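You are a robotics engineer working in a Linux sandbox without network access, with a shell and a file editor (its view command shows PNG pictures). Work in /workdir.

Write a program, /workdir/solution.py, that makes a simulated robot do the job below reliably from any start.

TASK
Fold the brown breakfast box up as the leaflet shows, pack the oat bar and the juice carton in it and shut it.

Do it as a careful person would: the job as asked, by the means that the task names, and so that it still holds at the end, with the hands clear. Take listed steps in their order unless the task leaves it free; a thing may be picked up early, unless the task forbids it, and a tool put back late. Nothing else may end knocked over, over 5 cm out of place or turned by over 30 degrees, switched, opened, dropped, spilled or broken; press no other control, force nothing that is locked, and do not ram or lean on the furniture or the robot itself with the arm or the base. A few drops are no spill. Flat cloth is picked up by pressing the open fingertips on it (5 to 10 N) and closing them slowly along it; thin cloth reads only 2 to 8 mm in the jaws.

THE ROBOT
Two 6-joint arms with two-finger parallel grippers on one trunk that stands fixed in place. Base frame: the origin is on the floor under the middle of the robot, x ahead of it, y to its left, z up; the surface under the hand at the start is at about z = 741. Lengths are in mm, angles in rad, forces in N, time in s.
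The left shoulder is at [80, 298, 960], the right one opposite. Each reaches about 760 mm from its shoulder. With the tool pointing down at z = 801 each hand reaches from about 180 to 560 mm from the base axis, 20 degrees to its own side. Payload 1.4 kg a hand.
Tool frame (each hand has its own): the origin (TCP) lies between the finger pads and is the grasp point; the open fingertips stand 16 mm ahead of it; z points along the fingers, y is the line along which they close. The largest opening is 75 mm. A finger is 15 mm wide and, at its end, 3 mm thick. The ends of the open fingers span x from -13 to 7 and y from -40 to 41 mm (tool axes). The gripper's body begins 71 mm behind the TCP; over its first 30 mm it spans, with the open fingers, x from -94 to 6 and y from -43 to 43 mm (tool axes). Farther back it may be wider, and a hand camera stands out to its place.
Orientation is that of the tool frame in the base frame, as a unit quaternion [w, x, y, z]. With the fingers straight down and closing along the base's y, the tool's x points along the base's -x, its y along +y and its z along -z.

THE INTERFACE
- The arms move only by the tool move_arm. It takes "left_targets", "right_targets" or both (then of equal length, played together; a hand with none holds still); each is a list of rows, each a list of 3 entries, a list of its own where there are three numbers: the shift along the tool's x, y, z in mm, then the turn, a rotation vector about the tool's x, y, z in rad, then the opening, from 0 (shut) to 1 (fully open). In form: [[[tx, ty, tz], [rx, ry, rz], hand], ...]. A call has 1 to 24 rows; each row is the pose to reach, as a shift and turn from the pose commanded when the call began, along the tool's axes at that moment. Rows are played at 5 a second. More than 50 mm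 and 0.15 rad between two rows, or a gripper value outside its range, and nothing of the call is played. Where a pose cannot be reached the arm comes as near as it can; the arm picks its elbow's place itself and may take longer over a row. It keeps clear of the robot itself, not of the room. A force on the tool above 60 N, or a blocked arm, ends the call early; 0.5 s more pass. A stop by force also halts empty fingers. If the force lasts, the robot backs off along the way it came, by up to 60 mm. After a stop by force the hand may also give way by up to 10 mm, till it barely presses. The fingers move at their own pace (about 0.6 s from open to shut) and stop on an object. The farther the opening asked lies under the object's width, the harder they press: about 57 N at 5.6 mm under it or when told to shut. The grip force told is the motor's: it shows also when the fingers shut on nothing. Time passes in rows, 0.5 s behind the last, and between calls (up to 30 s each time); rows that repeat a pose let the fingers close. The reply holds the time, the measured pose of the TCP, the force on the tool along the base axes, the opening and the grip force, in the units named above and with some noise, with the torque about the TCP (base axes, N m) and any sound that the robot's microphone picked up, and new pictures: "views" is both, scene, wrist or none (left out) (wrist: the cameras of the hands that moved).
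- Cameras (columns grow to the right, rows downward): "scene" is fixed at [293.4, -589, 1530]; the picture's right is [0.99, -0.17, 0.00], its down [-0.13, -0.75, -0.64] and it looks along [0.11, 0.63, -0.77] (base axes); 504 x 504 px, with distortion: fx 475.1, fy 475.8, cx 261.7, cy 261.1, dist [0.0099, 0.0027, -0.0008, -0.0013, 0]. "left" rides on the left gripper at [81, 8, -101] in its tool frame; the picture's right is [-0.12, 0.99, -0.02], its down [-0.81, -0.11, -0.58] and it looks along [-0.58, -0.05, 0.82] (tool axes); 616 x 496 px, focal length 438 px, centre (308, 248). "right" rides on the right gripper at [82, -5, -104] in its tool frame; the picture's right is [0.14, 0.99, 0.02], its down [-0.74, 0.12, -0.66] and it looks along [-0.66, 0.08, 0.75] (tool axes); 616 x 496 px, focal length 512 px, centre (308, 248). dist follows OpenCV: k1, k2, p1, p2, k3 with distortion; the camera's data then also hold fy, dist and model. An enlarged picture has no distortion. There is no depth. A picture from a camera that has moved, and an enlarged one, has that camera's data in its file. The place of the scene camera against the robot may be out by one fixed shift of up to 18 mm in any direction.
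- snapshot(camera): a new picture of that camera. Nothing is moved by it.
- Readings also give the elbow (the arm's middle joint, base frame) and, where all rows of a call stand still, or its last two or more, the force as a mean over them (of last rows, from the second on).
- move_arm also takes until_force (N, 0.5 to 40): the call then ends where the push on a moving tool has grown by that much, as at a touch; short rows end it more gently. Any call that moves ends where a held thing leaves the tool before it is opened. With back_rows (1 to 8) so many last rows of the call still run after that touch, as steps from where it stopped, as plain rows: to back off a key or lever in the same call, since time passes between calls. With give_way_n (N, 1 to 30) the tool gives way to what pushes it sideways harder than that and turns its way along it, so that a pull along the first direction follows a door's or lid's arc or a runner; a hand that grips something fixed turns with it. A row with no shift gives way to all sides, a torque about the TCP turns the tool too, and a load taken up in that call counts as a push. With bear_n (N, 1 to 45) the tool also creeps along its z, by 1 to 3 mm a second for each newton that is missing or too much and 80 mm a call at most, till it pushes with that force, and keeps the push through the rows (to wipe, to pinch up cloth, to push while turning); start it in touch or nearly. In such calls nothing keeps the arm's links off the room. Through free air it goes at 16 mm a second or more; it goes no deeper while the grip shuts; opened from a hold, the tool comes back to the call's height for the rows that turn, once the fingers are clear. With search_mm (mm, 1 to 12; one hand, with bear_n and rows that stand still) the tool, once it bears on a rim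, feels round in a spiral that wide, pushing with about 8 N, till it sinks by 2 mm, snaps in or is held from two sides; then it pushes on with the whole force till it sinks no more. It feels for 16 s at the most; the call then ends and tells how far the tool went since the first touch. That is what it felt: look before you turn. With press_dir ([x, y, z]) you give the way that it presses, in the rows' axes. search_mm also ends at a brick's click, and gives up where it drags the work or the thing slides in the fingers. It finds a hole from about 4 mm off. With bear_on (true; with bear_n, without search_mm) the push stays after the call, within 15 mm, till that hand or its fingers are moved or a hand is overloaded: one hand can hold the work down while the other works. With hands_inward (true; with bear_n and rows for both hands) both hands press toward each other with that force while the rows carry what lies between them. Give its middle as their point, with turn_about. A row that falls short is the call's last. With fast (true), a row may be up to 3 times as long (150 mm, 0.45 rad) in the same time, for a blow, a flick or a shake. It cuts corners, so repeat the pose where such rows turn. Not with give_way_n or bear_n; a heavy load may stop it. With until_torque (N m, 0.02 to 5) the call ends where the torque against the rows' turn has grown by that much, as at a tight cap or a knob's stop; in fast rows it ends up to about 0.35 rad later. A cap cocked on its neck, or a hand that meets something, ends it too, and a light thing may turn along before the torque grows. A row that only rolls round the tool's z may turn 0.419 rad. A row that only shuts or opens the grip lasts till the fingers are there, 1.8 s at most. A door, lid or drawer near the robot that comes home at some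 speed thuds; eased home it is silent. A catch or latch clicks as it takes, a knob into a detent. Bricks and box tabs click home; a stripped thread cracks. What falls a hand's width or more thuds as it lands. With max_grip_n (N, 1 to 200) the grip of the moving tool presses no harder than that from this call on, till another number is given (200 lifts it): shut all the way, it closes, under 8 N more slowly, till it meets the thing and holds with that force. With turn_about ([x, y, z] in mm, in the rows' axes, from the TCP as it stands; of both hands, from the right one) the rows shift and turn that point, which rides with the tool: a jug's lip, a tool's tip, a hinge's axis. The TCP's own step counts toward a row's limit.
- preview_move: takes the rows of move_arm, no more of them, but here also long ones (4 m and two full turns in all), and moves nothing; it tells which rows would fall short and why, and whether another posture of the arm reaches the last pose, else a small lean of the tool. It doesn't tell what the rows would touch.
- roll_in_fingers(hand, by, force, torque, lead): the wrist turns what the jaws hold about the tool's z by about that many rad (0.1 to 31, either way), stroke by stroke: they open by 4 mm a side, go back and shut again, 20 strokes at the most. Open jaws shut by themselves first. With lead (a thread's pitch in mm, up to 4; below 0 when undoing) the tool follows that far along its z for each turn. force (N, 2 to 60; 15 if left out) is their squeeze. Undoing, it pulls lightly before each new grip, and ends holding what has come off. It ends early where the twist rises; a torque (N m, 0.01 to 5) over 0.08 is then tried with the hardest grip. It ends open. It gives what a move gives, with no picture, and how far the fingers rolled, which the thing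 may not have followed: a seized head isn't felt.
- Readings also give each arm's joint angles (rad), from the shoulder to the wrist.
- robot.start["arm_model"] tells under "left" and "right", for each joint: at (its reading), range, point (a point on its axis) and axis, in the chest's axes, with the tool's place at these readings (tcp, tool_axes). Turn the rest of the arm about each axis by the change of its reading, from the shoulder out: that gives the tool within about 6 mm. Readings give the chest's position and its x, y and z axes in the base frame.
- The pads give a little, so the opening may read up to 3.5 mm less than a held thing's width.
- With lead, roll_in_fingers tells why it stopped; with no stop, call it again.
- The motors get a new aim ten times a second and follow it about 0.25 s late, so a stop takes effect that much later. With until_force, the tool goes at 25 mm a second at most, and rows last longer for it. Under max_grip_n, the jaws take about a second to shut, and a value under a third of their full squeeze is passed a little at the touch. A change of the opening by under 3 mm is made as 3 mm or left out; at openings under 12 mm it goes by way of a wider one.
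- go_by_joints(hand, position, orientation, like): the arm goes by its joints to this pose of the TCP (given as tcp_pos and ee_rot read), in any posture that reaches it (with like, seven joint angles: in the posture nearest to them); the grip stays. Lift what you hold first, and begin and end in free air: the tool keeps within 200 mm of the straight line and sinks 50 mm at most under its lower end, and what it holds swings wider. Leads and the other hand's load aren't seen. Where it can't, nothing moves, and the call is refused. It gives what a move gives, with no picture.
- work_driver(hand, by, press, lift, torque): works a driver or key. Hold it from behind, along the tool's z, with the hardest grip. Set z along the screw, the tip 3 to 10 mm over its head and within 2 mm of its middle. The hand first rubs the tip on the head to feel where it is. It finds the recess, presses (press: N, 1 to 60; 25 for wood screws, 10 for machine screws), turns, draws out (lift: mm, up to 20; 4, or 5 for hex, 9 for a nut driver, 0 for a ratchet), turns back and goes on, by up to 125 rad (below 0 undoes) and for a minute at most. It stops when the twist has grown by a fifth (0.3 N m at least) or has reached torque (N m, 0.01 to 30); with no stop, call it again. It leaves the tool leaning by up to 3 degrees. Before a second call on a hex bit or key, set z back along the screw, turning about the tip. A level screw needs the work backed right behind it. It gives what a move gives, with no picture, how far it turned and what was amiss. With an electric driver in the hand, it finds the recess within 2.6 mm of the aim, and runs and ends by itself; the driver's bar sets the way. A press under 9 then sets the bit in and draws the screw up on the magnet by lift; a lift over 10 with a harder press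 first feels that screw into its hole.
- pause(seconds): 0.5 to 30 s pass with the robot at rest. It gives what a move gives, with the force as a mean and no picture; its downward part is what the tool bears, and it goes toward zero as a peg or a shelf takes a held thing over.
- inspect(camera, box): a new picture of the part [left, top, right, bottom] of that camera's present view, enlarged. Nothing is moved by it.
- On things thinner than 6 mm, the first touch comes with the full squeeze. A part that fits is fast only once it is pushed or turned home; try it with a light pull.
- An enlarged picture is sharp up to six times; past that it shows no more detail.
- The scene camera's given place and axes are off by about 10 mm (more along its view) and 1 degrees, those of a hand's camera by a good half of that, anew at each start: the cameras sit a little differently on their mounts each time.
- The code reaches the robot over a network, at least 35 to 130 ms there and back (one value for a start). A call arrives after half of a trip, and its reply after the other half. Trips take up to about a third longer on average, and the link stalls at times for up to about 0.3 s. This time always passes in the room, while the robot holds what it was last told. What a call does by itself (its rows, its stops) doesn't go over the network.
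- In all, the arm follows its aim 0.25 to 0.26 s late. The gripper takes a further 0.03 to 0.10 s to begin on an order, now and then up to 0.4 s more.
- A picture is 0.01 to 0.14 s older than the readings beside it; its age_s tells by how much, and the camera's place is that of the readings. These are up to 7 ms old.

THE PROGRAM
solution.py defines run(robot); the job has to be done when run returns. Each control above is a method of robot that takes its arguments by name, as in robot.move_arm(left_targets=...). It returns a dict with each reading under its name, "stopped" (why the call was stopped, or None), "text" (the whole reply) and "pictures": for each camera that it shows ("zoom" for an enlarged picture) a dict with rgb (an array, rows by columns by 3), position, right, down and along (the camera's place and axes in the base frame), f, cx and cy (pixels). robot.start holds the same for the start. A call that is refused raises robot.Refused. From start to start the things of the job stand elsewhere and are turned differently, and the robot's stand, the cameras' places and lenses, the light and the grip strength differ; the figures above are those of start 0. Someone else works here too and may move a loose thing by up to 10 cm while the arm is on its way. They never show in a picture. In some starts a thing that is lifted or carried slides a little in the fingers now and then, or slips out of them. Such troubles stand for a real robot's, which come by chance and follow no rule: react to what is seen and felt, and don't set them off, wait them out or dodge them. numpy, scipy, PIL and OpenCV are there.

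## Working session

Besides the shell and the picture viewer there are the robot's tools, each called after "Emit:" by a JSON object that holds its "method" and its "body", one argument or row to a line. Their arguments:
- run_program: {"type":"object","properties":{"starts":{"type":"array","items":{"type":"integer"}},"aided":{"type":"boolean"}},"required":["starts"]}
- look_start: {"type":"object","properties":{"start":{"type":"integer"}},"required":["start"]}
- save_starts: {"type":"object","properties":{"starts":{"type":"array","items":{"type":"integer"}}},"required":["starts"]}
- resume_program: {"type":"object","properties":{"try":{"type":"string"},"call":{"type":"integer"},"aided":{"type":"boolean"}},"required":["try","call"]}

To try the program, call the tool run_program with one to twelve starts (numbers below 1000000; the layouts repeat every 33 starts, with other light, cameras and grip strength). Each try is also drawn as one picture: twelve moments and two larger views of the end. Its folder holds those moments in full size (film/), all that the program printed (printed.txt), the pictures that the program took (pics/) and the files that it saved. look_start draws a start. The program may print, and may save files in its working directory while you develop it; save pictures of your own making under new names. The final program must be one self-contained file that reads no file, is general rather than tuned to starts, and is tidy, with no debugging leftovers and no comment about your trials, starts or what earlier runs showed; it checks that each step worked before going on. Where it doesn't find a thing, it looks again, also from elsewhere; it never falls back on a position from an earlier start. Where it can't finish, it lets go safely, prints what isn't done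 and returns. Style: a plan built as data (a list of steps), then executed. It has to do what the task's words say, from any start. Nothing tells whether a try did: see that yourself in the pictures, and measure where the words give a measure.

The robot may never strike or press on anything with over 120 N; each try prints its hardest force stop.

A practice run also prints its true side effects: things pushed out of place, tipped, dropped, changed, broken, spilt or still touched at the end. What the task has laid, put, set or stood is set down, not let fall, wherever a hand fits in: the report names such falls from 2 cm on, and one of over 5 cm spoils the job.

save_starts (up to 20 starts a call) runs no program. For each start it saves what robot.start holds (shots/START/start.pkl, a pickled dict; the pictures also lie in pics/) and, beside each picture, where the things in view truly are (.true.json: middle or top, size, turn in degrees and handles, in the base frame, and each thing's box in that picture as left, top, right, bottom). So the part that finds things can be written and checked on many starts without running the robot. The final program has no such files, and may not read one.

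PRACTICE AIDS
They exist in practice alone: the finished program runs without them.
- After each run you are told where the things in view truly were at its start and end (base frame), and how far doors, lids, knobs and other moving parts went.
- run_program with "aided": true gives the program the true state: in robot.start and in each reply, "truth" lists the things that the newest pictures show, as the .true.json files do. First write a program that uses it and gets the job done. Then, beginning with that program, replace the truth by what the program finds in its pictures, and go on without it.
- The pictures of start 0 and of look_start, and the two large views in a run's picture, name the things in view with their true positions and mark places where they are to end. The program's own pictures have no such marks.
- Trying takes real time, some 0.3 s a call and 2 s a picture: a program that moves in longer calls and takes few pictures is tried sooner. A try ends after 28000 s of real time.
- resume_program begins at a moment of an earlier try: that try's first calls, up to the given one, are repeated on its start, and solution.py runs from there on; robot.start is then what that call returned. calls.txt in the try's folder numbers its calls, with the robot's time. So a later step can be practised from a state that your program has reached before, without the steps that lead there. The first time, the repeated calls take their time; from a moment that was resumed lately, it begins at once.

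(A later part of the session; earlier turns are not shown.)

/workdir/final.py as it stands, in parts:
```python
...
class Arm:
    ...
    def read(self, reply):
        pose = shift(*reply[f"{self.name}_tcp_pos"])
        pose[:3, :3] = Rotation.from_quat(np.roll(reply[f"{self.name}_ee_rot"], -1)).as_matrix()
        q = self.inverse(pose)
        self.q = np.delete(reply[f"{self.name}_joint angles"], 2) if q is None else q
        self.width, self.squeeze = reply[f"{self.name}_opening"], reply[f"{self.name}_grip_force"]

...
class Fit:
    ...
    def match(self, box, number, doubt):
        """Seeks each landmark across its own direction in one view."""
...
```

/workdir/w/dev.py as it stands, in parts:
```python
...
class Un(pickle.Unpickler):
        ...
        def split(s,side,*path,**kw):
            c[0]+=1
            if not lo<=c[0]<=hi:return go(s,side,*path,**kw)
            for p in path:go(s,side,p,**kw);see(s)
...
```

```bash
cd /workdir; RUN=140_start75 w/lg '== .*: 1 ' '== .*: 3 '; RUN=140_start75 w/lg '== .*: 17 '
```

```text
140_start75
== 82: 1 put the oat bar aside
 i 87 oat bar 0.6 [454.8 514.7] 71 [109.3 37.4 17.6] ERR [-0. -0.8 0.3] 0 true size [112.0, 39.0, 17.0]
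90 l [0 0 8] e[-0.7 0. 0.2] f[0.5 -0.3 -1.8] w61.0
91 l [-291 -244 8] e[-2.1 1.3 0.5] f[-0.1 -0. -1.2] w38.4 g6.4
92 l [-291 -244 8] e[-2. 1.7 1. ] f[-0.1 -0.1 -0.9] w38.4 g6.5
93 l [400 370 763] e[-0.6 -0.7 0.3] f[-0. 0.1 0.6] w38.4 g6.5
94 l [400 370 745] e[-4.4 -1.1 0.2] f[0.3 0.1 0.3] w38.4 g6.9
95 l [-146 -190 8] e[2.5 -1.5 -1.6] f[0.2 -0.2 1.8] w75.0
96 l [388 367 793] e[-0.1 -0.9 -0.8] f[-0.6 0.1 1.7] w75.0
 i 101 oat bar 0.6 [394. 368.2] 11 [108.6 37.2 17.7] ERR [0. -1.8 0.3] -0 true size [112.0, 39.0, 17.0]
== 101: 2 put the juice carton aside
 i 106 juice carton 0.9 [438. -219.1] 57 [76.7 44.6 30.4] ERR [1.4 0.5 -0.3] -0 true size [46.0, 78.0, 31.0]
109 r [0 0 17] e[-5.9 4.5 -3.4] f[0.5 -0.4 0.9] w69.0
 !! 112 ['heard: crack']
112 r [275 224 17] e[1.6 -1. 0.1] f[-0.1 0. 0.4] w35.0 g4.4
113 r [275 224 17] e[1.6 -1. 0.1] f[-0.1 0. 0.4] w69.0
114 r [431 -229 798] e[5. 0.2 1. ] f[-0.4 0.1 -0.6] w69.0
 i 119 juice carton 1.4 [437.3 -218.8] 66 [77.1 44.8 30.2] ERR [1.7 0.9 -0.4] 8 true size [46.0, 78.0, 31.0]
122 r [0 0 17] e[-2.1 2.1 0.4] f[0.2 -0.2 0.6] w69.0
125 r [275 224 17] e[-1.7 1.5 0.7] f[0.1 -0.1 -0.5] w38.6 g3.5
126 r [275 224 17] e[-1.8 1.6 0.7] f[0.1 -0.1 -0.6] w38.6 g3.9
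 !! 127 ['stopped in row 4 (right hand): the held thing left the tool']
RETRY 127 stopped in row 4 (right hand): the held thing left the tool ['put_aside:171', 'go:54', 'together:58']
128 r [272 227 40] e[0.7 0.2 -0.2] f[-0.3 0.1 -0.7] w52.1
129 r [434 -233 835] e[4.1 -0.5 1.9] f[-0.7 0.2 0.5] w52.1
130 l [-98 -207 142] e[-0.1 0.3 0.5] f[0.1 -0.1 -0.6] w75.0
131 l [357 345 939] e[4.5 1.2 2.6] f[-0.5 -0.3 -1.5] w75.0
 # 143 0.95/1146 moved [-0.4 -0.2 0.2] 0.1 ERR [-0.4 -0.2 0.2] 0.1
 i 148 juice carton 1.3 [443. -223.5] 60 [76.7 44.6 30.3] ERR [4.4 -1.9 -0.4] 0 true size [46.0, 78.0, 31.0]
151 r [0 0 17] e[-3.3 4.9 -2.4] f[0.3 -0.5 0.4] w69.0
154 r [276 231 16] e[-0.9 -0.3 1.1] f[-0. 0.1 -0.7] w34.4 g7.3
155 r [276 231 16] e[-0.9 -0.3 1.1] f[-0. 0.1 -0.7] w68.2
156 r [437 -234 797] e[3.2 1.4 0.4] f[-0.6 -0. 0.6] w68.2
 i 161 juice carton 1.4 [447.1 -225.9] 60 [76.7 44.6 30.4] ERR [5.4 -2.3 -0.3] 1 true size [46.0, 78.0, 31.0]
164 r [0 0 17] e[-2.2 2.6 -2.1] f[0.3 -0.4 -0.4] w69.0
167 r [275 236 16] e[-1.9 0.8 3. ] f[-0.3 0.4 -3. ] w33.8 g7.2
168 r [275 236 16] e[-1.9 0.8 3. ] f[-0.3 0.4 -3. ] w68.8
169 r [441 -236 798] e[4.4 0.9 1.8] f[-0.6 0. 0.1] w68.8
 i 174 juice carton 1.4 [452.7 -229.1] 60 [76.8 44.7 30.4] ERR [6. -2.5 -0.3] -0 true size [46.0, 78.0, 31.0]
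177 r [0 0 17] e[-2.3 -0.1 0.4] f[0.2 -0. 0.4] w68.8
180 r [274 242 16] e[-1.6 1. -0.6] f[0.2 -0.1 0.1] w33.4 g7.0
181 r [274 242 16] e[-1.6 1. -0.6] f[0.2 -0.1 0.1] w68.4
182 r [447 -240 798] e[4.8 1.1 2. ] f[-0.5 -0.1 -0.3] w68.4
 i 187 juice carton 1.4 [454. -230.7] 61 [79.4 29.9 46.1] ERR [0.3 -0.2 7.6] 0 true size [46.0, 78.0, 31.0]
190 r [-3 0 33] e[-1.3 2.6 -1.1] f[0.1 -0.3 0.4] w54.0
193 r [276 244 32] e[-1.5 1.2 0.6] f[0.1 -0.2 -0. ] w33.2 g6.9
194 r [276 244 32] e[-1.5 1.2 0.6] f[0.1 -0.2 -0. ] w33.2 g6.9
 !! 195 ['stopped in row 4 (right hand): the held thing left the tool']
RETRY 195 stopped in row 4 (right hand): the held thing left the tool ['put_aside:171', 'go:54', 'together:58']
196 r [270 248 56] e[0.5 0.2 -0.2] f[-0.2 0.1 -0.6] w46.0
197 r [450 -244 852] e[2.4 -0.6 0.3] f[-0.7 0.2 1.2] w46.0
198 l [-85 -58 181] e[0. 0.1 -0.1] f[0. -0.1 0.1] w75.0
199 l [448 248 977] e[3.5 -1.4 3.6] f[-0.1 0.2 -1.3] w75.0
 # 211 0.95/1149 moved [-0.1 0. 0.1] -0.0 ERR [-0.5 -0.2 0.3] 0.0
 i 216 juice carton 1.4 [450.7 -235.1] 61 [79.5 29.9 46.2] ERR [-0. -0.6 7.6] 0 true size [46.0, 78.0, 31.0]
219 r [-3 0 33] e[-2.7 2.2 -0.8] f[0.3 -0.2 0.2] w54.0
222 r [282 245 32] e[1. -1. 0.1] f[-0.2 0.1 0. ] w33.2 g6.6
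223 r [282 245 32] e[1. -1. 0.1] f[-0.2 0.1 0. ] w33.2 g7.1
224 r [582 -335 788] e[1.1 -0.7 -0. ] f[-0.2 0.1 1.7] w33.2 g7.5
225 r [582 -335 770] e[-5.9 0.4 -1.6] f[0.7 -0. 0.4] w33.2 g7.1
226 r [269 409 32] e[1.9 -1.6 -3.3] f[-0. -0.2 1.9] w74.7
227 r [570 -334 818] e[1.8 -0.4 0.4] f[-0.3 0. 0.4] w74.7
 i 231 juice carton 1.3 [581. -339.9] -3 [76.7 44.6 30.2] ERR [0.4 -5.4 -0.4] 1 true size [46.0, 78.0, 31.0]
== 231: 3 square the blank
140_start75
== 460: 17 pack the oat bar
462 r [105 -5 35] e[0. -0.1 -0.9] f[0. 0.6 -0.5] w21.7
465 r [105 -5 35] e[-0.1 -0.5 -0.6] f[0. 0.4 -0.3] w8.7
466 r [105 -5 35] e[-0.4 -1.1 -0.3] f[0. 0.1 -2.2] w8.7
 # 470 0.89/585 moved [-1.1 2.3 0. ] 0.4 ERR [-0.4 0.3 0. ] -0.2
 i 474 oat bar 0.5 [577.3 335.9] -176 [108.2 37. 17.7] ERR [0.1 -0.6 0.3] 0 true size [112.0, 39.0, 17.0]
477 l [0 0 8] e[1.5 0.5 -1.2] f[-0.1 -0. 0.1] w60.6
480 l [-329 295 9] e[-2.9 -1.8 -2.8] f[0.2 -0.1 0.7] w38.4 g6.2
 !! 481 ["left hand out of reach, approached as far as the arm can: row 1 (row 1: the arm can't take that pose from this posture; short by 0.0 mm and 0.052 ra
RETRY 481 a pose was out of reach ['pack:54', 'take:113', 'go:54']
482 r [105 -10 35] e[-0.5 -0. -0.3] f[0.1 0.2 -1.3] w8.7
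483 l [-331 294 7] e[-3.9 -2.5 -5.5] f[-2.3 -6.4 15.4] w52.2
484 l [555 335 800] e[-12.3 2. -12.4] f[-7.8 -0.7 19.8] w52.4
487 r [106 -8 35] e[-0.8 0.5 0.7] f[0.1 0.4 -0.6] w21.7
489 r [106 -8 35] e[-0.3 -0.1 0.4] f[0.2 0.7 -0.9] w8.7
490 r [106 -8 35] e[-0.2 0.2 0.9] f[0.1 0.3 -2.4] w8.7
 # 494 0.91/704 moved [1.7 1. -0.1] 0.1 ERR [0.3 1. -0.1] 0.2
496 r [105 -5 35] e[0.1 -0.2 0.2] f[0.1 0.6 -0.8] w21.7
497 r [105 -5 35] e[0.1 -0.4 0.2] f[0. 0.6 -0.8] w8.7
498 r [105 -5 35] e[0. -0. 0.6] f[-0. 0.2 -2.2] w8.7
 # 502 0.89/572 moved [-0.1 3. -0.1] 0.2 ERR [-0.6 0.2 -0.1] 0.0
 i 506 oat bar 0.6 [576.9 337.8] -176 [108.1 37. 17.6] ERR [-0.3 -0.6 0.3] 0 true size [112.0, 39.0, 17.0]
509 l [0 0 8] e[0.8 -0.6 -0.1] f[0.6 0.1 1.5] w61.0
512 l [-333 294 8] e[-1.8 -5. 1.4] f[0. 0.2 0.9] w38.4 g6.8
513 l [-333 294 8] e[-1.8 -5. 1.4] f[0. 0.2 0.9] w38.4 g7.0
516 l [-32 20 33] e[-1.7 -1.2 -2.2] f[0.4 0.3 -0.3] w38.4 g6.7
519 l [-32 20 16] e[-1. -0.8 0. ] f[0.5 0.3 -0.9] w38.4 g7.1
520 l [-32 20 16] e[0.7 -0.4 -0.6] f[-0.3 -0.1 0.1] w47.3
521 l [433 -36 837] e[1.7 -2. 2.3] f[-0.5 0.5 0.6] w47.3
 # 526 0.90/611 moved [1.6 0.5 0.6] -0.6 ERR [-0.3 -0.1 0.5] -0.2
 in 526 o 245 [-58. 2.] [22. 36.]
 in 526 j 0
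 in 526 o 90 [-8. 0.] [22. 36.]
 in 526 j 0
 in 526 o 0
 in 526 j 0
== 526: 18 push the oat bar to the back
528 l [-34 -23 10] e[-5.3 -0.9 -2.1] f[0.4 -0. 0.7] w0.0
531 l [-34 23 10] e[0.6 0.9 0.8] f[-0.3 0.5 0.5] w0.0
532 l [-34 -20 90] e[3.6 3. 5.9] f[-0.5 -0.4 0.1] w0.0
 # 537 0.92/624 moved [0.6 0.5 0.1] 0.0 ERR [-0.1 0.3 0.6] 0.0
 in 537 o 326 [-64. 26.] [24. 62.]
 in 537 j 0
 in 537 o 139 [-12. 30.] [24. 62.]
 in 537 j 0
 in 537 o 0
 in 537 j 0
== 537: 19 pack the juice carton
539 l [-105 -5 35] e[-5.8 -0.9 -3.8] f[0.4 0. 0.2] w30.0
540 l [-105 -5 35] e[-0.2 -0.3 -3.8] f[-0.5 -0.4 1.1] w8.7
541 r [103 -8 34] e[0.9 -0.3 0.5] f[-0. 0.6 -0.8] w29.6
542 r [439 -211 842] e[3.1 2.1 2. ] f[-0.8 -0.2 0.6] w29.6
546 l [-105 -5 35] e[0.5 -2.2 -1.8] f[-0. -0.1 0.4] w21.7
548 l [-105 -5 35] e[0.2 0.4 0. ] f[-0.1 0.4 -0.5] w8.7
549 l [-105 -5 35] e[0.1 0.9 0.2] f[-0.1 0.1 -1.9] w8.7
 # 553 0.86/551 moved [-0.6 -4.3 0.1] -0.1 ERR [-0.2 0.2 0.1] -0.1
 i 557 juice carton 1.3 [581.4 -329. ] -4 [76.7 44.6 30.1] ERR [0.8 5.5 -0.4] -0 true size [46.0, 78.0, 31.0]
560 r [-1 0 17] e[-2.5 -0.3 -2.2] f[0.1 0.1 0.6] w68.6
563 r [325 300 16] e[2.4 -3.8 -3.1] f[-0.3 0.3 0.3] w33.6 g6.3
564 r [325 300 16] e[2.5 -3.7 -3.2] f[-0.3 0.2 0.4] w68.8
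565 r [565 -328 797] e[3.1 -1.1 2.8] f[-0.7 0.3 0.9] w68.8
RETRY 565 the juice carton was not taken ['pack:55']
566 r [330 289 61] e[1.9 -1.7 -1.4] f[-0.2 0. 0.5] w74.7
567 r [547 -328 855] e[2.4 -0.5 2.8] f[-0.2 0.1 -0.2] w74.7
568 l [-105 0 35] e[0.1 -0.2 -0.1] f[-0. -0.1 -0.9] w8.7
570 l [-104 -1 35] e[-1.3 0.4 1.1] f[0.1 0.7 -1.1] w21.7
573 l [-104 -1 35] e[-0.3 0.4 1.1] f[0.1 -0.3 0.5] w8.7
574 l [-104 -1 35] e[-0.3 0.6 1.1] f[0. 0.4 -2.6] w8.7
 # 578 0.85/624 moved [-0.5 0.1 -0.5] 0.3 ERR [-0.4 -0. -0.3] -0.4
580 l [-105 -5 35] e[-0.5 -0.1 0.9] f[0. 0.6 -0.7] w21.7
583 l [-105 -5 35] e[0.4 -0.2 -0.7] f[-0.1 0.3 -0.5] w8.7
584 l [-105 -5 35] e[0.2 -0.1 -0.7] f[-0.1 0.3 -2.4] w8.7
 # 588 0.88/551 moved [0.8 -4.5 0.1] 0.2 ERR [-0.6 -0. 0.1] -0.1
 i 592 juice carton 1.3 [581.3 -324.5] -3 [76.6 44.6 30.1] ERR [0.8 6. -0.4] -0 true size [46.0, 78.0, 31.0]
595 r [-1 0 17] e[-2.8 0.6 -1.4] f[0.2 0. 0.4] w68.8
598 r [321 297 16] e[-0.1 1.5 1.4] f[0.1 -0.5 0.9] w33.2 g5.4
599 r [321 297 16] e[-0.1 1.5 1.4] f[0.1 -0.5 0.9] w68.2
600 r [565 -324 797] e[4.7 -0. 3.9] f[-0.1 -0. -1.1] w68.2
RETRY 600 the juice carton was not taken ['pack:55']
601 r [325 287 63] e[0.3 -3.2 -1.2] f[-0.1 0.4 -0.2] w75.0
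602 r [548 -323 857] e[2.7 0.5 3.5] f[-0.5 0. 0.1] w75.0
603 l [-105 -1 34] e[0.3 0.3 0.1] f[-0. -0.2 -0.9] w8.7
605 l [-106 0 35] e[-1.2 2.9 3.6] f[0.2 -0.1 -0.3] w21.7
608 l [-106 0 35] e[1. -1.1 -0.3] f[-0.2 0.5 -0.3] w8.7
609 l [-106 0 35] e[1.1 -1. -0.3] f[-0.2 1.1 -3.3] w8.7
 # 613 0.85/624 moved [-0.7 -1.4 -0.4] -0.6 ERR [-0.7 0.2 -0.4] -0.1
615 l [-105 -5 35] e[0.8 -1.3 0.5] f[-0.2 1.5 -1.8] w21.7
618 l [-105 -5 35] e[-0.9 -1. -1.1] f[0.3 -0.8 1. ] w8.7
619 l [-105 -5 35] e[-0.7 -0.6 -0.9] f[0.3 -1.2 -0.5] w8.7
 # 623 0.88/548 moved [-1.5 -6.3 0.1] -0.4 ERR [-0.3 -0.4 0.1] -0.1
 i 627 juice carton 1.3 [581.5 -318.9] -2 [76.8 44.7 30.1] ERR [1. 5.6 -0.5] 1 true size [46.0, 78.0, 31.0]
630 r [-1 0 17] e[-1.8 -0.3 -1.3] f[-0. 0.1 0.6] w69.0
633 r [315 300 16] e[0.4 0.7 0.3] f[-0.1 -0.2 0.1] w33.2 g6.2
634 r [315 300 16] e[0.4 0.7 0.3] f[-0.1 -0.2 0.1] w68.2
635 r [565 -318 797] e[3.4 0. 2.8] f[-0.8 0.2 0.9] w68.2
RETRY 635 the juice carton was not taken ['pack:55']
TROUBLE 635 could not pack the juice carton ['carry_out:46']
```

```bash
cd /workdir; RUN=140_start76 w/lg '== .*: 1 ' '== .*: 3 '; RUN=140_start76 w/lg '== .*: 19 ' '== .*: 20 '; grep -n '!!' runs/140_start76/log.txt
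```

```text
140_start76
== 81: 1 put the oat bar aside
 i 86 oat bar 0.8 [497.5 285.5] -30 [107.8 36.9 17.9] ERR [-2.8 -0.8 0.4] -0 true size [109.0, 38.0, 17.0]
89 l [0 0 8] e[-1.2 -2.2 -1. ] f[0. 0.3 0.5] w60.9
92 l [-102 374 8] e[-1.9 0.9 -1. ] f[-0. -0.4 2. ] w37.4 g7.7
93 l [-102 374 8] e[-1.9 0.9 -1. ] f[-0. -0.4 2. ] w37.4 g7.6
94 l [585 335 759] e[1.9 0.9 1.7] f[-0.3 -0.2 1.1] w37.4 g7.8
95 l [585 335 741] e[-0.1 0.7 3.2] f[0.5 -0. -1.9] w37.4 g7.8
96 l [-54 462 8] e[-0.1 0.6 -0.9] f[0.2 0. -0.8] w75.0
97 l [572 334 789] e[2.6 0.7 1.3] f[-0.3 -0.1 0.1] w75.0
 i 101 oat bar 0.5 [594.6 335.7] 4 [106.8 36.6 17.8] ERR [-4.7 -0.8 0.4] -0 true size [109.0, 38.0, 17.0]
== 101: 2 put the juice carton aside
 i 106 juice carton 0.9 [369. -410.4] 31 [82.6 48.1 30.1] ERR [-0.5 0.2 0.5] 1 true size [50.0, 85.0, 29.0]
109 r [0 0 17] e[-3.6 3.3 0.4] f[0.2 -0.2 0.2] w72.0
112 r [154 -286 17] e[1.9 -0.1 1.5] f[-0. 0.1 -0.9] w48.3 g7.5
113 r [154 -286 17] e[1.9 -0.1 1.5] f[-0. 0.1 -0.9] w48.3 g7.7
114 r [585 -335 767] e[4. 2.2 -1.2] f[-0.6 -0.2 1.6] w48.3 g7.5
115 r [585 -335 749] e[-5.5 2.5 0.3] f[1. -0.2 -1.2] w48.3 g8.0
116 r [298 -108 17] e[-4.6 -0.3 -3.9] f[0.3 0. 0.7] w75.0
117 r [572 -334 798] e[2.3 1.4 -0.4] f[-0.6 -0.1 1.1] w75.0
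 i 121 juice carton 0.6 [579.6 -332.7] -3 [82.1 47.8 30.4] ERR [-0.2 -0.5 0.7] -0 true size [50.0, 85.0, 29.0]
== 121: 3 square the blank
140_start76
== 364: 19 pack the juice carton
366 l [-105 -5 35] e[-4.5 -0.8 -1.9] f[0.7 0.2 -0. ] w30.4
367 l [-105 -5 35] e[1.6 -0.2 -1.7] f[-0.3 -0.3 1.1] w8.6
368 r [105 -13 36] e[0.7 3. 1.9] f[-0.1 -0.1 -0. ] w29.6
369 r [439 -211 838] e[3. 1.2 2.3] f[-0.4 -0.2 0.2] w29.6
373 l [-105 -5 35] e[0.3 -1.1 -1.2] f[-0.1 0.6 -0.7] w21.6
375 l [-105 -5 35] e[-0.5 0.2 -0.1] f[0.2 -0.3 0.5] w8.6
376 l [-105 -5 35] e[-0.6 0.2 0.3] f[0.1 -0.1 -1.9] w8.6
 # 380 0.76/646 moved [0.3 -2.4 0.5] 0.1 ERR [0.4 0. 0.5] -0.1
 i 384 juice carton 0.6 [579. -332.9] -3 [82.3 47.9 30.1] ERR [-0.8 -0.7 0.5] -0 true size [50.0, 85.0, 29.0]
387 r [-1 0 17] e[-2.2 -0.8 -0.8] f[0.4 0.1 -0.3] w71.6
 !! 390 ['heard: crack']
390 r [329 297 17] e[1.1 -3.9 -4.5] f[0. 0.1 1.1] w45.1 g7.7
391 r [329 297 17] e[1.1 -3.9 -4.5] f[0. 0.1 1.1] w45.1 g7.1
394 r [37 -16 39] e[7.6 -1.4 -6.3] f[-0.1 0. 3.1] w45.1 g7.7
397 r [37 -16 22] e[6.6 -4.4 -4.9] f[-0.4 0.4 1.4] w45.1 g7.6
398 r [37 -16 22] e[3.4 -3.3 -4.6] f[0.2 0.3 1.7] w54.2
399 r [412 40 841] e[1.9 2.5 2.9] f[0. 0. -1.1] w54.2
 # 405 0.78/449 moved [0.3 -1.7 -0.1] -0.4 ERR [0.3 -0.9 0.3] -0.4
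 in 405 j 152 [-2. -30.] [54. 0.]
 in 405 o 288 [-68. 26.] [26. 60.]
 in 405 j 162 [-2. -42.] [42. 2.]
 in 405 o 436 [-78. 26.] [28. 62.]
 in 405 j 187 [-2. -30.] [54. 4.]
 in 405 o 335 [-80. 30.] [26. 62.]
== 405: 20 fold the tuck flap
101:   !! 253 ['heard: click, click']
133:   !! 304 ['stopped in row 11 (left hand): the held thing left the tool']
139:   !! 310 ['heard: click, click']
186:   !! 390 ['heard: crack']
```

```bash
cd /workdir; grep -l crack runs/*/log.txt | while read f; do echo $f; grep -B2 -A2 crack $f | sed -E 's/ +/ /g' | cut -c1-150; done | tail -80; sed -n '108,114p' runs/140_start75/calls.txt | cut -c1-400; sed -n '386,392p' runs/140_start76/calls.txt | cut -c1-400
```

```text
runs/085_start0/log.txt
113 l [587 335 763] e[ 3.7 -0.4 -1.7] f[-1.1 0. 2.8] w46.2
114 l [587 335 751] e[-5.5 -1.1 -2.5] f[0.1 0.1 1.4] w46.2
 !! 115 ['heard: crack'] 
115 l [574 334 800] e[ 1. -0.7 1.8] f[-0.5 0.1 0.8] w74.5
 i 119 juice carton 1.4 [582.7 333.7] 3 [76.6 44.6 30.1] ERR [-1.4 -1.2 -0.5] -1 true size [48.0, 82.0, 30.0]
runs/085_start1/log.txt
119 r [ 333 -139 763] e[ 0.1 -1.8 -1. ] f[-0.3 0.2 0.8] w43.0
120 r [ 333 -139 751] e[ 0.4 -2.3 -0. ] f[-0.4 0.5 -1.4] w43.0
 !! 121 ['heard: crack'] 
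121 r [ 342 -139 801] e[ 1. -0.3 -0.7] f[-0.1 0.1 0.3] w74.5
 i 126 juice carton 1.2 [ 336. -137.7] 1 [76.7 44.6 30.2] ERR [-0.7 5.5 -0.4] -1 true size [45.0, 76.0, 31.0]
runs/085_start3/log.txt
111 r [ 587 -335 763] e[-2.3 -2.3 0.7] f[0.3 0.3 1.4] w47.5
112 r [ 587 -335 751] e[-4.9 -1.8 -1.7] f[0.2 0.3 1.6] w47.5
 !! 113 ['heard: crack'] 
113 r [ 574 -334 800] e[ 2.3 -2. -0.1] f[-0.5 0.3 0.8] w75.0
 i 117 juice carton 0.7 [ 581.5 -336.8] -4 [81.8 47.6 31.2] ERR [ 2.2 1.7 -0.9] 0 true size [49.0, 83.0, 32.0]
runs/110_start12/log.txt
107 l [2 0 8] e[-4.2 3.1 -1.5] f[ 0.4 -0.4 0.2] w69.1
110 l [-346 -128 8] e[-0.2 -1.3 -0. ] f[0.3 0.1 0.7] w41.6
 !! 111 ['heard: crack']
112 l [587 335 766] e[5.3 0.1 2.8] f[-1.4 -0. 3.2] w40.3
113 l [587 335 754] e[-3.8 -0.8 -0.5] f[0.3 0.1 0.4] w40.3
runs/118_start37/log.txt
112 r [-2 0 8] e[ 0. 3.2 -0.7] f[ 0.1 -0.5 -0.7] w75.1
115 r [324 45 8] e[-0.8 1.7 1.1] f[ 0.3 0. -1.5] w49.5
 !! 116 ['heard: crack']
116 r [ 587 -335 759] e[ 3.8 -0.2 4.2] f[-1. 0. 3.1] w43.7
117 r [ 587 -335 747] e[ 3.1 0. 14.4] f[ 1. -0.1 -3.5] w43.7
runs/126_start37/log.txt
115 r [324 45 8] e[-1.1 0.5 0.5] f[ 0.3 0.1 -1. ] w49.5 g6.2
116 r [324 45 8] e[-1.1 0.5 0.5] f[ 0.3 0.1 -1. ] w49.5 g6.2
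 !! 117 ['heard: crack', 'stopped in row 9 (right hand): the held thing left the tool']
RETRY 117 stopped in row 9 (right hand): the held thing left the tool; the commanded pose is now the measured one ['put_aside:171', 'go:47', 'together
118 r [295 119 23] e[-0.3 -0.6 -0.3] f[-0. -0.1 0.5] w62.1
runs/140_start75/log.txt
 i 106 juice carton 0.9 [ 438. -219.1] 57 [76.7 44.6 30.4] ERR [ 1.4 0.5 -0.3] -0 true size [46.0, 78.0, 31.0]
109 r [ 0 0 17] e[-5.9 4.5 -3.4] f[ 0.5 -0.4 0.9] w69.0
 !! 112 ['heard: crack']
112 r [275 224 17] e[ 1.6 -1. 0.1] f[-0.1 0. 0.4] w35.0 g4.4
113 r [275 224 17] e[ 1.6 -1. 0.1] f[-0.1 0. 0.4] w69.0
runs/140_start76/log.txt
 i 384 juice carton 0.6 [ 579. -332.9] -3 [82.3 47.9 30.1] ERR [-0.8 -0.7 0.5] -0 true size [50.0, 85.0, 29.0]
387 r [-1 0 17] e[-2.2 -0.8 -0.8] f[ 0.4 0.1 -0.3] w71.6
 !! 390 ['heard: crack']
390 r [329 297 17] e[ 1.1 -3.9 -4.5] f[0. 0.1 1.1] w45.1 g7.7
391 r [329 297 17] e[ 1.1 -3.9 -4.5] f[0. 0.1 1.1] w45.1 g7.1
108 260.4 s snapshot
109 262.1 s move_arm
110 263.1 s move_arm
111 264.2 s move_arm
112 269.6 s move_arm
113 271.3 s move_arm
114 272.5 s move_arm
386 947.8 s snapshot
387 949.4 s move_arm
388 950.4 s move_arm
389 951.7 s move_arm
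390 957.9 s move_arm
391 958.7 s move_arm
392 964.3 s move_arm
```

```bash
cd /workdir; cat src/c_arm.py
```

```text
# ---------------------------------------------------------------------------------- the arms

FULL = 75.
TIP = shift(0.5, 0, 14)
TOOL = shift(-44, 0, -166.3) @ DOWN
LOWEST = np.array([-2.583, -1.536, .035, -1.536, .035, -2.059])
HIGHEST = np.array([3.019, 2.059, 3.054, 1.536, 3.107, 2.059])
STIFFNESS = np.array([80, 80, 80, 10, 10, 10.])               # N m per rad
FRICTION = np.array([6, 7.6, 6.8, 20, 19, 20]) / 1e3          # rad that a moving joint trails
LOAD_FRICTION = np.array([0, 2.15, 2.15, 10, 12, 0]) / 1e3    # the same, per N m of load
FLEX = np.array([1, 1.2, 0, 6, 6, 6]) / 1e3                   # rad per N m that the motor doesn't read
PLAY = np.array([2.8, 2.8, 2.8, 6.5, 6.5, 6.5]) / 1e3         # rad of backlash to either side
MASSES = [(1, (0, 0, 132), 1.5), (2, (122, 0, 50), 1.), (3, (0, 0, -50), .5), (4, (0, 0, -35), .4),
          (5, (0, 0, -75), .7)]
SLACK = .15
TRUNK = Block(shift(58, 0, 830), np.array([100, 360, 45]))

# Balls that cover an arm: link, x, y, z, radius, and which way the ball moves as the jaws open.
BALLS = np.array(
    [(1, 0, 0, z, 44, 0) for z in (130, 200, 264)]
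    + [(2, x, 0, 60, r, 0) for x, r in ((30, 36), (80, 35), (125, 35), (165, 35), (205, 42), (248, 48))]
    + [(3, 44, 0, -36, 37, 0), (3, 71, 0, -76, 38, 0), (4, 5, 0, 0, 37, 0)]
    + [(6, -43, 0, -145, 33, 0), (6, -44, 0, -110, 32, 0)]
    + [(6, x, y, -86, 15, 0) for x in (-82, -45, -8) for y in (-30, 30)]
    + [(6, x, 0, z, r, 0) for x, z, r in ((25, -108, 9), (45, -110, 8), (65, -114, 8), (90, -118, 17))]
    + [(6, x, y * jaw, z, r, jaw) for jaw in (-1, 1) for x, y, z, r in
       ((0, 1, 9, 5), (-3, 2, -5, 6), (-10, 4, -22, 10), (-3, 10, -52, 12), (-40, 8, -50, 12), (-82, 12, -65, 10))],
    float)


class Arm:
    """Kinematics of one arm, its calibration, and what it was last told."""

    def __init__(self, side, reply):
        self.side, self.name = side, NAMES[side]
        self.shoulder = np.array([60, -300 * side, 960.])
        self.joints = [(shift(*self.shoulder), 2, side, 0), (shift(20), 1, 1, 0), (shift(z=264), 1, 1, np.pi / 2),
                       (shift(245, 0, 60), 1, 1, np.pi / 2), (shift(z=-74), 0, -side, np.pi / 2),
                       (np.eye(4), 2, -side, 0)]
        self.set_errors(np.zeros(23))
        self.friction, self.sag = np.ones(6), np.zeros(6)
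        self.read(reply)
        self.command, self.wanted = self.q.copy(), self.q.copy()
        self.motion, self.trim, self.wrench = np.zeros(6), np.zeros(6), np.zeros(6)
        self.goal, self.opening = self.tip(), FULL
        self.in_step = False

    def set_errors(self, errors):
        """Takes the errors of the shoulder's place, the camera's mount, the joints' zeros, flex and play."""
        self.errors = errors
        self.base = shift(*errors[3:6]) @ about(self.shoulder, turn((errors[:3] + (0, -16, 0)) / 1e3))
        self.mount = shift(*errors[9:12]) @ turn(errors[6:9] / 1e3)
        self.zeros = errors[12:18] / 1e3
        self.flex = FLEX + np.r_[0, errors[[18, 19, 20, 20, 20]]] / 1e3
        self.play = PLAY + np.repeat(errors[21:], 3) / 1e3

    def read(self, reply):
        pose = shift(*reply[f"{self.name}_tcp_pos"])
        pose[:3, :3] = Rotation.from_quat(np.roll(reply[f"{self.name}_ee_rot"], -1)).as_matrix()
        q = self.inverse(pose)
        self.q = np.delete(reply[f"{self.name}_joint angles"], 2) if q is None else q
        self.width, self.squeeze = reply[f"{self.name}_opening"], reply[f"{self.name}_grip_force"]

    def frames(self, q):
        """The poses of the six links and the tool, for one set of joint angles or many."""
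        pose, frames = np.eye(4), []
        for (offset, axis, sign, zero), angle in zip(self.joints, np.transpose(q)):
            pose = pose @ offset @ spin(axis, sign * (angle - zero))
            frames.append(pose)
        return np.stack(frames + [pose @ TOOL], -3)

    def tool(self, q):
        return self.frames(q)[-1]

    def inverse(self, tool):
        wrist = tool @ inv(TOOL)
        x, y, z = wrist[:3, 3] - self.shoulder
        bearing = np.arctan2(y, x)
        rest = spin(2, -bearing) @ wrist
        pitch, roll = np.arctan2(rest[0, 2], rest[2, 2]), np.arctan2(rest[1, 0], rest[1, 1])
        out, up = np.hypot(x, y) - 20 + 74 * np.sin(pitch), z + 74 * np.cos(pitch)
        upper, fore = 264, np.hypot(245, 60)
        bend = (out ** 2 + up ** 2 - upper ** 2 - fore ** 2) / (2 * upper * fore)
        if abs(bend) > 1:
            return None
        lift = np.arctan2(out, up) - np.arctan2(fore * np.sqrt(1 - bend ** 2), upper + fore * bend)
        elbow = np.arccos(bend) + np.arctan2(60, 245)
        return np.array([self.side * bearing, lift, elbow, pitch + np.pi - lift - elbow,
                         np.pi / 2 + self.side * np.arcsin(np.clip(rest[1, 2], -1, 1)), -self.side * roll])

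    def statics(self, q):
        """The torques of gravity on the joints, and the Jacobian (m, rad) of the fingertips."""
        frames = self.frames(q)
        axes = np.array([sign * frame[:3, axis] for (_, axis, sign, _), frame in zip(self.joints, frames)])
        origins, gravity = frames[:6, :3, 3], np.zeros(6)
        for link, centre, mass in MASSES:
            lever = apply(frames[link], centre) - origins
            gravity[:link + 1] += (9.81e-3 * mass * (lever[:, 0] * axes[:, 1] - lever[:, 1] * axes[:, 0]))[:link + 1]
        return gravity, np.hstack([np.cross(axes, (frames[6] @ TIP)[:3, 3] - origins) / 1e3, axes]).T

    def true_joints(self, q, motion=0, wrench=np.zeros(6)):
        gravity, jacobian = self.statics(q)
        load = gravity - jacobian.T @ wrench
        return q + self.zeros + self.flex * load + self.play * np.clip(load / .25 - motion, -1, 1)

    def tip(self):
        """Where the middle between the fingertips truly is."""
        return self.base @ self.tool(self.true_joints(self.q, self.motion, self.wrench)) @ TIP

    def solve(self, tip, slack=0.):
        """The joint readings that put the fingertips at a pose, or None if it is out of reach.

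        A wrist joint at its end may leave the hand's turn short by `slack` rad.
        """
        exact = self.inverse(inv(self.base) @ tip @ inv(TIP))
        if exact is None:
            return None
        exact = 2 * exact - self.true_joints(exact)
        q = exact.clip(LOWEST + .07, HIGHEST - .07)
        if (abs(q - exact) > np.repeat((0, slack), 3)).any():
            return None
        for _ in range(2 * int((q != exact).any())):
            lack = ((self.tool(exact) - self.tool(q)) @ TIP)[:3, 3]
            q[:3] += np.linalg.solve(self.statics(q)[1][:3, :3], lack / 1e3)
        return q

    def order(self, q, wrench):
        """The command that brings the soft joints to q while the hand exerts a wrench."""
        self.motion = np.clip(self.motion + (q - self.wanted) / .002, -1, 1)
        self.wanted, self.wrench = q, wrench
        gravity, jacobian = self.statics(q)
        torque = jacobian.T @ wrench
        lead = self.motion * self.friction * (FRICTION + LOAD_FRICTION * abs(gravity - torque))
        lead += self.true_joints(q) - self.true_joints(q, self.motion, wrench)
        return np.clip(q + lead + (torque - self.sag * gravity) / STIFFNESS + self.trim, LOWEST + .04, HIGHEST - .04)

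    def lack(self):
        """What the joints still lack of the posture that is wanted."""
        return self.true_joints(self.wanted) - self.true_joints(self.q, self.motion, self.wrench)

    def halt(self):
        """Drops what was wanted, so that the next move begins where the hand is."""
        self.wanted, self.goal, self.wrench, self.trim = self.q, self.tip(), np.zeros(6), np.zeros(6)

    def off_goal(self):
        return apart(self.tip(), self.goal)[0]

    def insist(self, share=.7):
        """Makes the next commands lead by more, where something holds the hand back."""
        self.trim = np.clip(self.trim + share * self.lack(), -.12, .12)

    def relax(self):
        self.trim = np.zeros(6)

    def learn_lag(self, views):
        """Learns each joint's friction and sag from how far it lagged its command in some views."""
        lags = np.array([view.command - view.q for view in views])
        gravity = np.array([self.statics(view.q)[0] for view in views])
        rubs = np.array([view.motion for view in views]) * (FRICTION + LOAD_FRICTION * abs(gravity))
        for joint, noise in enumerate(FRICTION / 3):
            causes = np.c_[rubs[:, joint], -gravity[:, joint] / STIFFNESS[joint]] / noise
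            rows, values = np.vstack([causes, np.diag([3, 25])]), np.r_[lags[:, joint] / noise, 3, 0]
            self.friction[joint], self.sag[joint] = np.linalg.lstsq(rows, values, rcond=None)[0]

    def balls(self, q, opening):
        local = np.c_[BALLS[:, 1:4], np.ones(len(BALLS))]
        local[:, 1] += BALLS[:, 5] * opening / 2
        frames = self.base @ self.frames(q + self.zeros)
        return np.einsum("...kij,kj->...ki", frames[..., BALLS[:, 0].astype(int), :3, :], local)


class Router:
    """Finds a way through free air for one arm, by its joints."""

    def __init__(self, arm, other, blocks, opening):
        self.arm, self.opening = arm, opening
        self.other = other.balls(other.q, other.opening)
        self.to_block = inv(np.array([block.pose for block in [TRUNK] + blocks]))[:, :3]
        self.half = np.array([block.half for block in [TRUNK] + blocks])

    def gaps(self, q):
        """For each posture, the gap to each block and to the other arm."""
        balls, radii = self.arm.balls(q, self.opening), BALLS[:, 4]
        local = np.einsum("bij,nkj->nkbi", self.to_block[..., :3], balls[:, 6:]) + self.to_block[..., 3]
        blocks = (norm(np.maximum(abs(local) - self.half, 0), axis=-1) - radii[6:, None]).min(1)
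        other = (norm(balls[:, :, None] - self.other, axis=-1) - radii[:, None] - radii).min((1, 2))
        return np.c_[blocks, other - 18]

    def length(self, start, end):
        return norm(self.arm.balls(start, 0) - self.arm.balls(end, 0), axis=-1).max(-1)

    def route(self, start, end):
        """The postures to pass, ending with `end`. Near its ends the way may be as tight as they are."""
        ends = np.array([start, end])
        at_ends = self.gaps(ends) - 2

        def free(first, second, margin):
            q = np.linspace(first, second, int(self.length(first, second) / 14) + 3)
            allowed = [gap + .25 * self.length(q, posture)[:, None] for posture, gap in zip(ends, at_ends)]
            return (self.gaps(q) >= np.minimum(np.minimum(*allowed), margin)).all()

        if free(start, end, 22):
            return [end]
        random = np.random.default_rng(0)
        detours = [(out, -up, fold * up, 0, 0, 0) for out in (.25, 0, -.25, -.5) for up in (.05, .3, .6) for fold in (0, 1)]
        detours += list(random.normal(size=(30, 6)) * random.uniform(.1, .45, (30, 1)))
        vias = (np.linspace(start, end, 5)[:, None] + detours).reshape(-1, 6)
        vias = vias.clip(LOWEST + (1, .9, .45, .5, .25, .15), HIGHEST - (1, .3, .4, .1, .25, .15))
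        vias = vias[self.gaps(vias).min(1) > 22]
        vias = vias[np.argsort(self.length(vias, start) + self.length(vias, end))]
        for margin in (22, 10):
            after, before = [], []
            for via in vias:
                from_start, to_end = free(start, via, margin), free(via, end, margin)
                if from_start and to_end:
                    return [via, end]
                after += [via] * int(from_start)
                before += [via] * int(to_end)
            for first, second in itertools.product(after[:45:3], before[:45:3]):
                if free(first, second, margin):
                    return [first, second, end]
        raise Trouble(f"the {self.arm.name} arm finds no free way")


# A waypoint: the fingertips' pose, the opening, and the force and moment (N m) to exert there.
# A pose or an opening that is left out stays as it is.
At = namedtuple("At", "pose opening force moment", defaults=(None, None, (0, 0, 0), (0, 0, 0)))


class Rig:
    """Moves the arms along true poses, making up for their soft joints."""

    def __init__(self, robot):
        self.robot = robot
        self.arms = {side: Arm(side, robot.start) for side in NAMES}
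        self.clicks = 0

    def call(self, control, **arguments):
        try:
            reply = getattr(self.robot, control)(**arguments)
        except self.robot.Refused as refusal:
            raise Trouble(f"{control} was refused: {refusal}") from refusal
        if "left_tcp_pos" in reply:
            for arm in self.arms.values():
                arm.read(reply)
        self.clicks += sum(line.count("click") for line in reply["text"].splitlines() if line.startswith("heard"))
        return reply

    def play(self, rows, laden=False, **options):
        """Sends {arm: [(joint command, opening), ...]} to the robot. `laden` tells that a thing is carried.

        The robot also stops where card merely slides off a finger. The rows then go on from there.
        """
        stops = 0
        while any(rows.values()):
            targets = {}
            for arm, steps in rows.items():
                start = inv(arm.tool(arm.command))
                moves = [(start @ arm.tool(q), opening) for q, opening in steps[:24]]
                targets[f"{arm.name}_targets"] = [[move[:3, 3].tolist(), rotvec(move).tolist(), opening / FULL]
                                                  for move, opening in moves]
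            reply = self.call("move_arm", **targets, **options)
            reason = reply["stopped"]
            if not reason:
                for arm, steps in rows.items():
                    arm.command = steps[:24][-1][0]
                short = [arm for arm in rows if f"{arm.name} hand out of reach" in reply["text"]]
                if short:
                    self.lose_step(short)
                    self.give_up(rows, "a pose was out of reach")
                rows = {arm: steps[24:] for arm, steps in rows.items()}
                continue
            slid, stops = re.search(r"row (\d+).*held thing", reason), stops + 1
            first, count = int(slid[1]) - 1 if slid else 0, max(map(len, rows.values()))
            rows = {arm: rows.get(arm, [(arm.command, arm.opening)] * count)[first:] for arm in self.arms.values()}
            self.lose_step(rows)
            lost = any(f"{arm.name} hand" in reason and steps[0][1] == 0 and not 1.3 < arm.width < 11
                       for arm, steps in rows.items())
            if not slid or lost or laden or stops > 8:
                self.give_up(rows, reason.split(";")[0])
            lead_in = {arm: [] for arm in rows}
            self.extend(lead_in, {arm: steps[0][0] for arm, steps in rows.items()})
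            rows = {arm: [(q, steps[0][1]) for q, _ in lead_in[arm]] + steps for arm, steps in rows.items()}

    @staticmethod
    def lose_step(arms):
        """Notes that arms no longer follow their last command, but hold where they are."""
        for arm in arms:
            arm.command, arm.in_step = arm.q, False

    @staticmethod
    def give_up(arms, reason):
        for arm in arms:
            arm.halt()
        raise Trouble(reason)

    @staticmethod
    def extend(rows, commands):
        """Adds one command for each arm to the rows, in as many rows as the robot needs for it."""
        last = {arm: rows[arm][-1][0] if rows[arm] else arm.command for arm in rows}
        steps = np.array([apart(arm.tool(last[arm]), arm.tool(commands[arm])) for arm in rows])
        count = int((steps / (46, 8)).max()) + 1
        for arm in rows:
            rows[arm] += [(q, arm.opening) for q in np.linspace(last[arm], commands[arm], count + 1)[1:]]

    def move(self, paths, frame, speed=150, dwell=0, **options):
        """Takes arms together along straight lines through their waypoints, given in a frame."""
        rows = {arm: [] for arm in paths}
        for index in range(max(map(len, paths.values()))):
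            legs, seconds = {}, 0
            for arm, path in paths.items():
                point = path[min(index, len(path) - 1)]
                point = point if isinstance(point, At) else At(point)
                goal = arm.goal if point.pose is None else frame @ point.pose
                wrench = np.r_[frame[:3, :3] @ point.force, frame[:3, :3] @ point.moment]
                arm.opening = arm.opening if point.opening is None else float(point.opening)
                legs[arm] = arm.goal, goal, arm.wrench, wrench
                distance, angle = apart(arm.goal, goal)
                seconds = max(seconds, distance / speed, angle / 35, norm((wrench - arm.wrench)[:3]) / 20)
            for share in np.linspace(0, 1, max(1, int(np.ceil(5 * seconds - .01))) + 1)[1:]:
                commands = {}
                for arm, (start, goal, before, after) in legs.items():
                    arm.goal = blend(start, goal, share)
                    q = arm.solve(arm.goal, SLACK)
                    if q is None:
                        raise Trouble(f"the {arm.name} arm cannot reach {arm.goal[:3, 3].round()}")
                    commands[arm] = arm.order(q, before + share * (after - before))
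                self.extend(rows, commands)
        self.play({arm: steps + steps[-1:] * dwell for arm, steps in rows.items()}, **options)

    def resume_step(self, arm):
        """Gives an arm in free air an absolute command, so that the relative ones add up again."""
        tool = arm.tool(arm.command)
        self.call("go_by_joints", hand=arm.name, position=tool[:3, 3].tolist(),
                  orientation=np.roll(Rotation.from_matrix(tool[:3, :3]).as_quat(), 1).tolist(),
                  like=np.insert(arm.command, 2, 0).tolist())
        arm.in_step = True

    def travel(self, arm, tip, blocks, opening=None):
        """Takes an arm through free air to a pose, round the blocks and the other arm."""
        end = arm.solve(tip, SLACK)
        if end is None:
            raise Trouble(f"the {arm.name} arm cannot reach {tip[:3, 3].round()}")
        opening = arm.opening if opening is None else float(opening)
        router = Router(arm, self.arms[-arm.side], blocks, max(opening, arm.opening))
        route = router.route(arm.wanted, end)
        if not arm.in_step:
            self.resume_step(arm)
        rows, arm.opening, arm.goal, arm.trim = {arm: []}, opening, tip, np.zeros(6)
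        for via in route:
            start = arm.wanted
            count = int(max(router.length(start, via) / 26, norm(via - start) / .1)) + 3
            for share in (1 - cos(np.linspace(0, 180, count)[1:])) / 2:
                self.extend(rows, {arm: arm.order(start + share * (via - start), np.zeros(6))})
        self.play({arm: rows[arm] + rows[arm][-1:]})

    def settle(self, arm):
        """Works off what a hand still lacks of its goal."""
        for _ in range(2):
            error = arm.lack()
            if arm.off_goal() < .8:
                return
            off = abs(error) > np.array([1, 1, 1, 2, 2, 6]) * 1.2e-3
            onward = np.sign(error) * arm.motion > .9
            arm.motion = np.where(off, np.sign(error), arm.motion)
            fresh = np.where(onward, arm.command + error, arm.order(arm.wanted, arm.wrench))
            rows = {arm: []}
            self.extend(rows, {arm: np.where(off, fresh, arm.command)})
            self.play({arm: rows[arm] + rows[arm][-1:]})
```

```bash
cd /workdir; cat > solution.py <<'E'
def run(robot):
    def mv(o,n=1,**k):
        r=robot.move_arm(right_targets=[[[0,0,0],[0,0,0],o/75]]*n,**k)
        return r['time_s'],r['right_opening'],r['right_grip_force'],'CRACK' if 'crack' in r['text'] else ''
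    t=robot.start['time_s'];o=[]
    for i in range(25):
        a=mv(0,21,max_grip_n=4);o.append(f"{a[0]-t:.1f}s {a[1]} {a[2]}{a[3]}")
        if a[3]:break
        mv(69,4);t=mv(69,1,max_grip_n=200)[0]
    print(' | '.join(o))
E
python - <<'E'
import re,glob
for f in sorted(glob.glob('/workdir/runs/1[34][40]_*/log.txt')):
    C={int(l.split()[0]):float(l.split()[1]) for l in open(f.replace('log.txt','calls.txt')) if l[0].isdigit()}
    L=re.sub(r'\[ +','[',re.sub(' +',' ',open(f).read())).split('\n');o=[];last=None
    for i,l in enumerate(L):
        m=re.match(r' i \d+ (\w+).*true size \[(.*?),',l)
        if m:last=m[1];W=m[2];k=i
        m=re.match(r'(\d+) . \[.*?\] e\[(.*?)\] f\[.*?\] w(\S+) g(\S+)',l)
        if m and last=='juice' and i==k+2:n=int(m[1]);o.append(f"{C[n]-C[n-1]:.1f}s w{m[3]} g{m[4]}")
    print(f.split('/')[3],W,' | '.join(o))
E
```

```text
130_start37 51.0 
134_start38 48.0 4.7s w47.8 g7.0 | 4.8s w47.8 g6.9
134_start44 46.0 4.7s w44.0 g5.7 | 6.3s w42.5 g7.9
134_start45 45.0 4.8s w49.5 g2.7 | 6.4s w44.5 g3.4
134_start46 51.0 4.8s w47.2 g6.2 | 4.8s w50.8 g7.0 | 4.7s w51.1 g7.6
134_start47 46.0 4.8s w45.9 g3.8 | 6.3s w45.9 g5.5
134_start48 47.0 4.8s w46.6 g7.6
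134_start50 51.0 4.8s w50.4 g7.5 | 4.7s w50.4 g7.5
134_start52 47.0 6.4s w46.3 g5.8 | 6.4s w46.3 g6.3 | 4.7s w46.3 g6.3
134_start66 48.0 4.9s w46.2 g5.5 | 4.9s w45.4 g6.1
134_start67 45.0 4.8s w44.0 g5.4 | 4.8s w44.0 g5.0 | 6.4s w44.0 g4.9
134_start72 52.0 4.8s w54.7 g4.0 | 4.8s w50.8 g4.2 | 4.8s w50.6 g6.4
134_start73 45.0 4.8s w44.8 g3.5 | 4.7s w44.5 g3.1 | 4.8s w44.5 g4.3
140_start68 50.0 6.5s w49.0 g7.4 | 4.8s w49.0 g7.9
140_start69 49.0 4.8s w48.3 g7.7 | 4.8s w48.3 g7.6
140_start70 51.0 4.7s w50.8 g6.3 | 4.8s w50.8 g7.0
140_start71 48.0 4.8s w47.7 g4.0 | 6.4s w47.4 g7.1 | 4.8s w47.4 g8.0
140_start74 45.0 4.8s w44.6 g6.6 | 4.8s w44.6 g8.2
140_start75 46.0 4.8s w38.6 g3.5 | 4.8s w34.4 g7.3 | 4.8s w33.8 g7.2 | 4.8s w33.4 g7.0 | 4.9s w33.2 g6.9 | 6.3s w33.2 g6.6 | 7.1s w33.6 g6.3 | 4.8s w33.2 g5.4 | 4.9s w33.2 g6.2
140_start76 50.0 4.8s w48.3 g7.5
140_start77 46.0 6.5s w45.1 g6.8 | 4.8s w45.1 g5.2
140_start81 47.0 4.8s w46.9 g6.2 | 4.8s w46.9 g5.6 | 4.8s w46.7 g6.0
140_start82 45.0 4.8s w44.8 g3.4 | 4.8s w44.8 g5.1
140_start84 52.0 6.2s w50.2 g6.9 | 4.8s w51.7 g3.4 | 4.8s w50.8 g4.2
140_start85 47.0 6.4s w46.3 g7.0 | 4.8s w47.0 g2.9 | 6.4s w46.8 g3.9
```

Emit:
{"method": "resume_program", "body": {
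  "try": "140_start75",
  "call": 111
}}

```text
start 75: the program ran to its end; ended at 270 s after 1 calls; force stops 0; side effects: togo juice broken; togo juice is still touched; picture: runs/141_start75/film.png
truly, at the start (base frame, mm): brown breakfast box middle [447.0, 127.0, 738.0], turned -131.0 degrees; oat bar middle [456.0, 507.0, 745.0], turned -110.0 degrees; brown breakfast box inside top [450.0, 124.0, 739.0], turned -131.0 degrees; juice carton middle [432.0, -228.0, 752.0], turned -33.0 degrees; brown breakfast box right inner wall middle [302.0, -36.0, 738.0], turned to 0.0 degrees (shut 90.0, open 0.0); brown breakfast box right wall top middle [327.0, -8.0, 738.0], turned to 0.0 degrees (shut 90.0, open 0.0); brown breakfast box right outer wall middle [352.0, 20.0, 738.0], turned to 0.0 degrees (shut 90.0, open 0.0); brown breakfast box right front ear middle [283.0, 92.0, 738.0], turned to -0.0 degrees (shut 90.0, open 0.0); brown breakfast box right back ear middle [432.0, -40.0, 738.0], turned to 0.0 degrees (shut 90.0, open 0.0); brown breakfast box front wall middle [371.0, 194.0, 738.0], turned to 0.0 degrees (shut 90.0, open 0.0); brown breakfast box right lid wing middle [516.0, -99.0, 738.0], turned to 0.0 degrees (shut 90.0, open 0.0); brown breakfast box back wall middle [523.0, 60.0, 738.0], turned to -0.0 degrees (shut 90.0, open 0.0); brown breakfast box lid middle [597.0, -6.0, 738.0], turned to 0.0 degrees (shut 90.0, open 0.0); brown breakfast box left front ear middle [461.0, 294.0, 738.0], turned to -0.0 degrees (shut 90.0, open 0.0); brown breakfast box left outer wall middle [541.0, 234.0, 738.0], turned to 0.0 degrees (shut 90.0, open 0.0)
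truly, at the end (base frame, mm): brown breakfast box middle [447.0, 127.0, 738.0], turned -131.0 degrees; oat bar middle [394.0, 362.0, 745.0], turned -169.0 degrees; brown breakfast box inside top [450.0, 124.0, 739.0], turned -131.0 degrees; juice carton middle [432.0, -229.0, 752.0], turned -33.0 degrees; brown breakfast box right lid wing middle [516.0, -99.0, 738.0], turned to 0.0 degrees (shut 90.0, open 0.0); brown breakfast box left front ear middle [461.0, 294.0, 738.0], turned to -0.0 degrees (shut 90.0, open 0.0); brown breakfast box front wall middle [371.0, 194.0, 738.0], turned to 0.0 degrees (shut 90.0, open 0.0); brown breakfast box right inner wall middle [302.0, -36.0, 738.0], turned to 0.0 degrees (shut 90.0, open 0.0); brown breakfast box right wall top middle [327.0, -8.0, 738.0], turned to 0.0 degrees (shut 90.0, open 0.0); brown breakfast box left outer wall middle [541.0, 234.0, 738.0], turned to 0.0 degrees (shut 90.0, open 0.0); brown breakfast box right outer wall middle [352.0, 20.0, 738.0], turned to 0.0 degrees (shut 90.0, open 0.0); brown breakfast box left wall top middle [567.0, 263.0, 738.0], turned to 0.0 degrees (shut 90.0, open 0.0); brown breakfast box lid middle [597.0, -6.0, 738.0], turned to 0.0 degrees (shut 90.0, open 0.0); brown breakfast box left inner wall middle [591.0, 291.0, 738.0], turned to 0.0 degrees (shut 90.0, open 0.0); brown breakfast box tuck flap middle [669.0, -69.0, 738.0], turned to -0.0 degrees (shut 90.0, open 0.0); brown breakfast box back wall middle [523.0, 60.0, 738.0], turned to -0.0 degrees (shut 90.0, open 0.0)
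truly, parts that move: brown breakfast box right inner wall turns from 90 (shut) to 0 (open) degrees: 0 at the start, 0 to 0 on the way, 0 at the end; brown breakfast box right wall top turns from 90 (shut) to 0 (open) degrees: 0 at the start, 0 to 0 on the way, 0 at the end; brown breakfast box right outer wall turns from 90 (shut) to 0 (open) degrees: 0 at the start, 0 to 0 on the way, 0 at the end; brown breakfast box right front ear turns from 90 (shut) to 0 (open) degrees: -0 at the start, -0 to -0 on the way, -0 at the end; brown breakfast box right back ear turns from 90 (shut) to 0 (open) degrees: 0 at the start, 0 to 0 on the way, 0 at the end; brown breakfast box front wall turns from 90 (shut) to 0 (open) degrees: 0 at the start, 0 to 0 on the way, 0 at the end; brown breakfast box right lid wing turns from 90 (shut) to 0 (open) degrees: 0 at the start, 0 to 0 on the way, 0 at the end; brown breakfast box back wall turns from 90 (shut) to 0 (open) degrees: -0 at the start, -0 to -0 on the way, -0 at the end
6.2s 38.6 6.5CRACK
```

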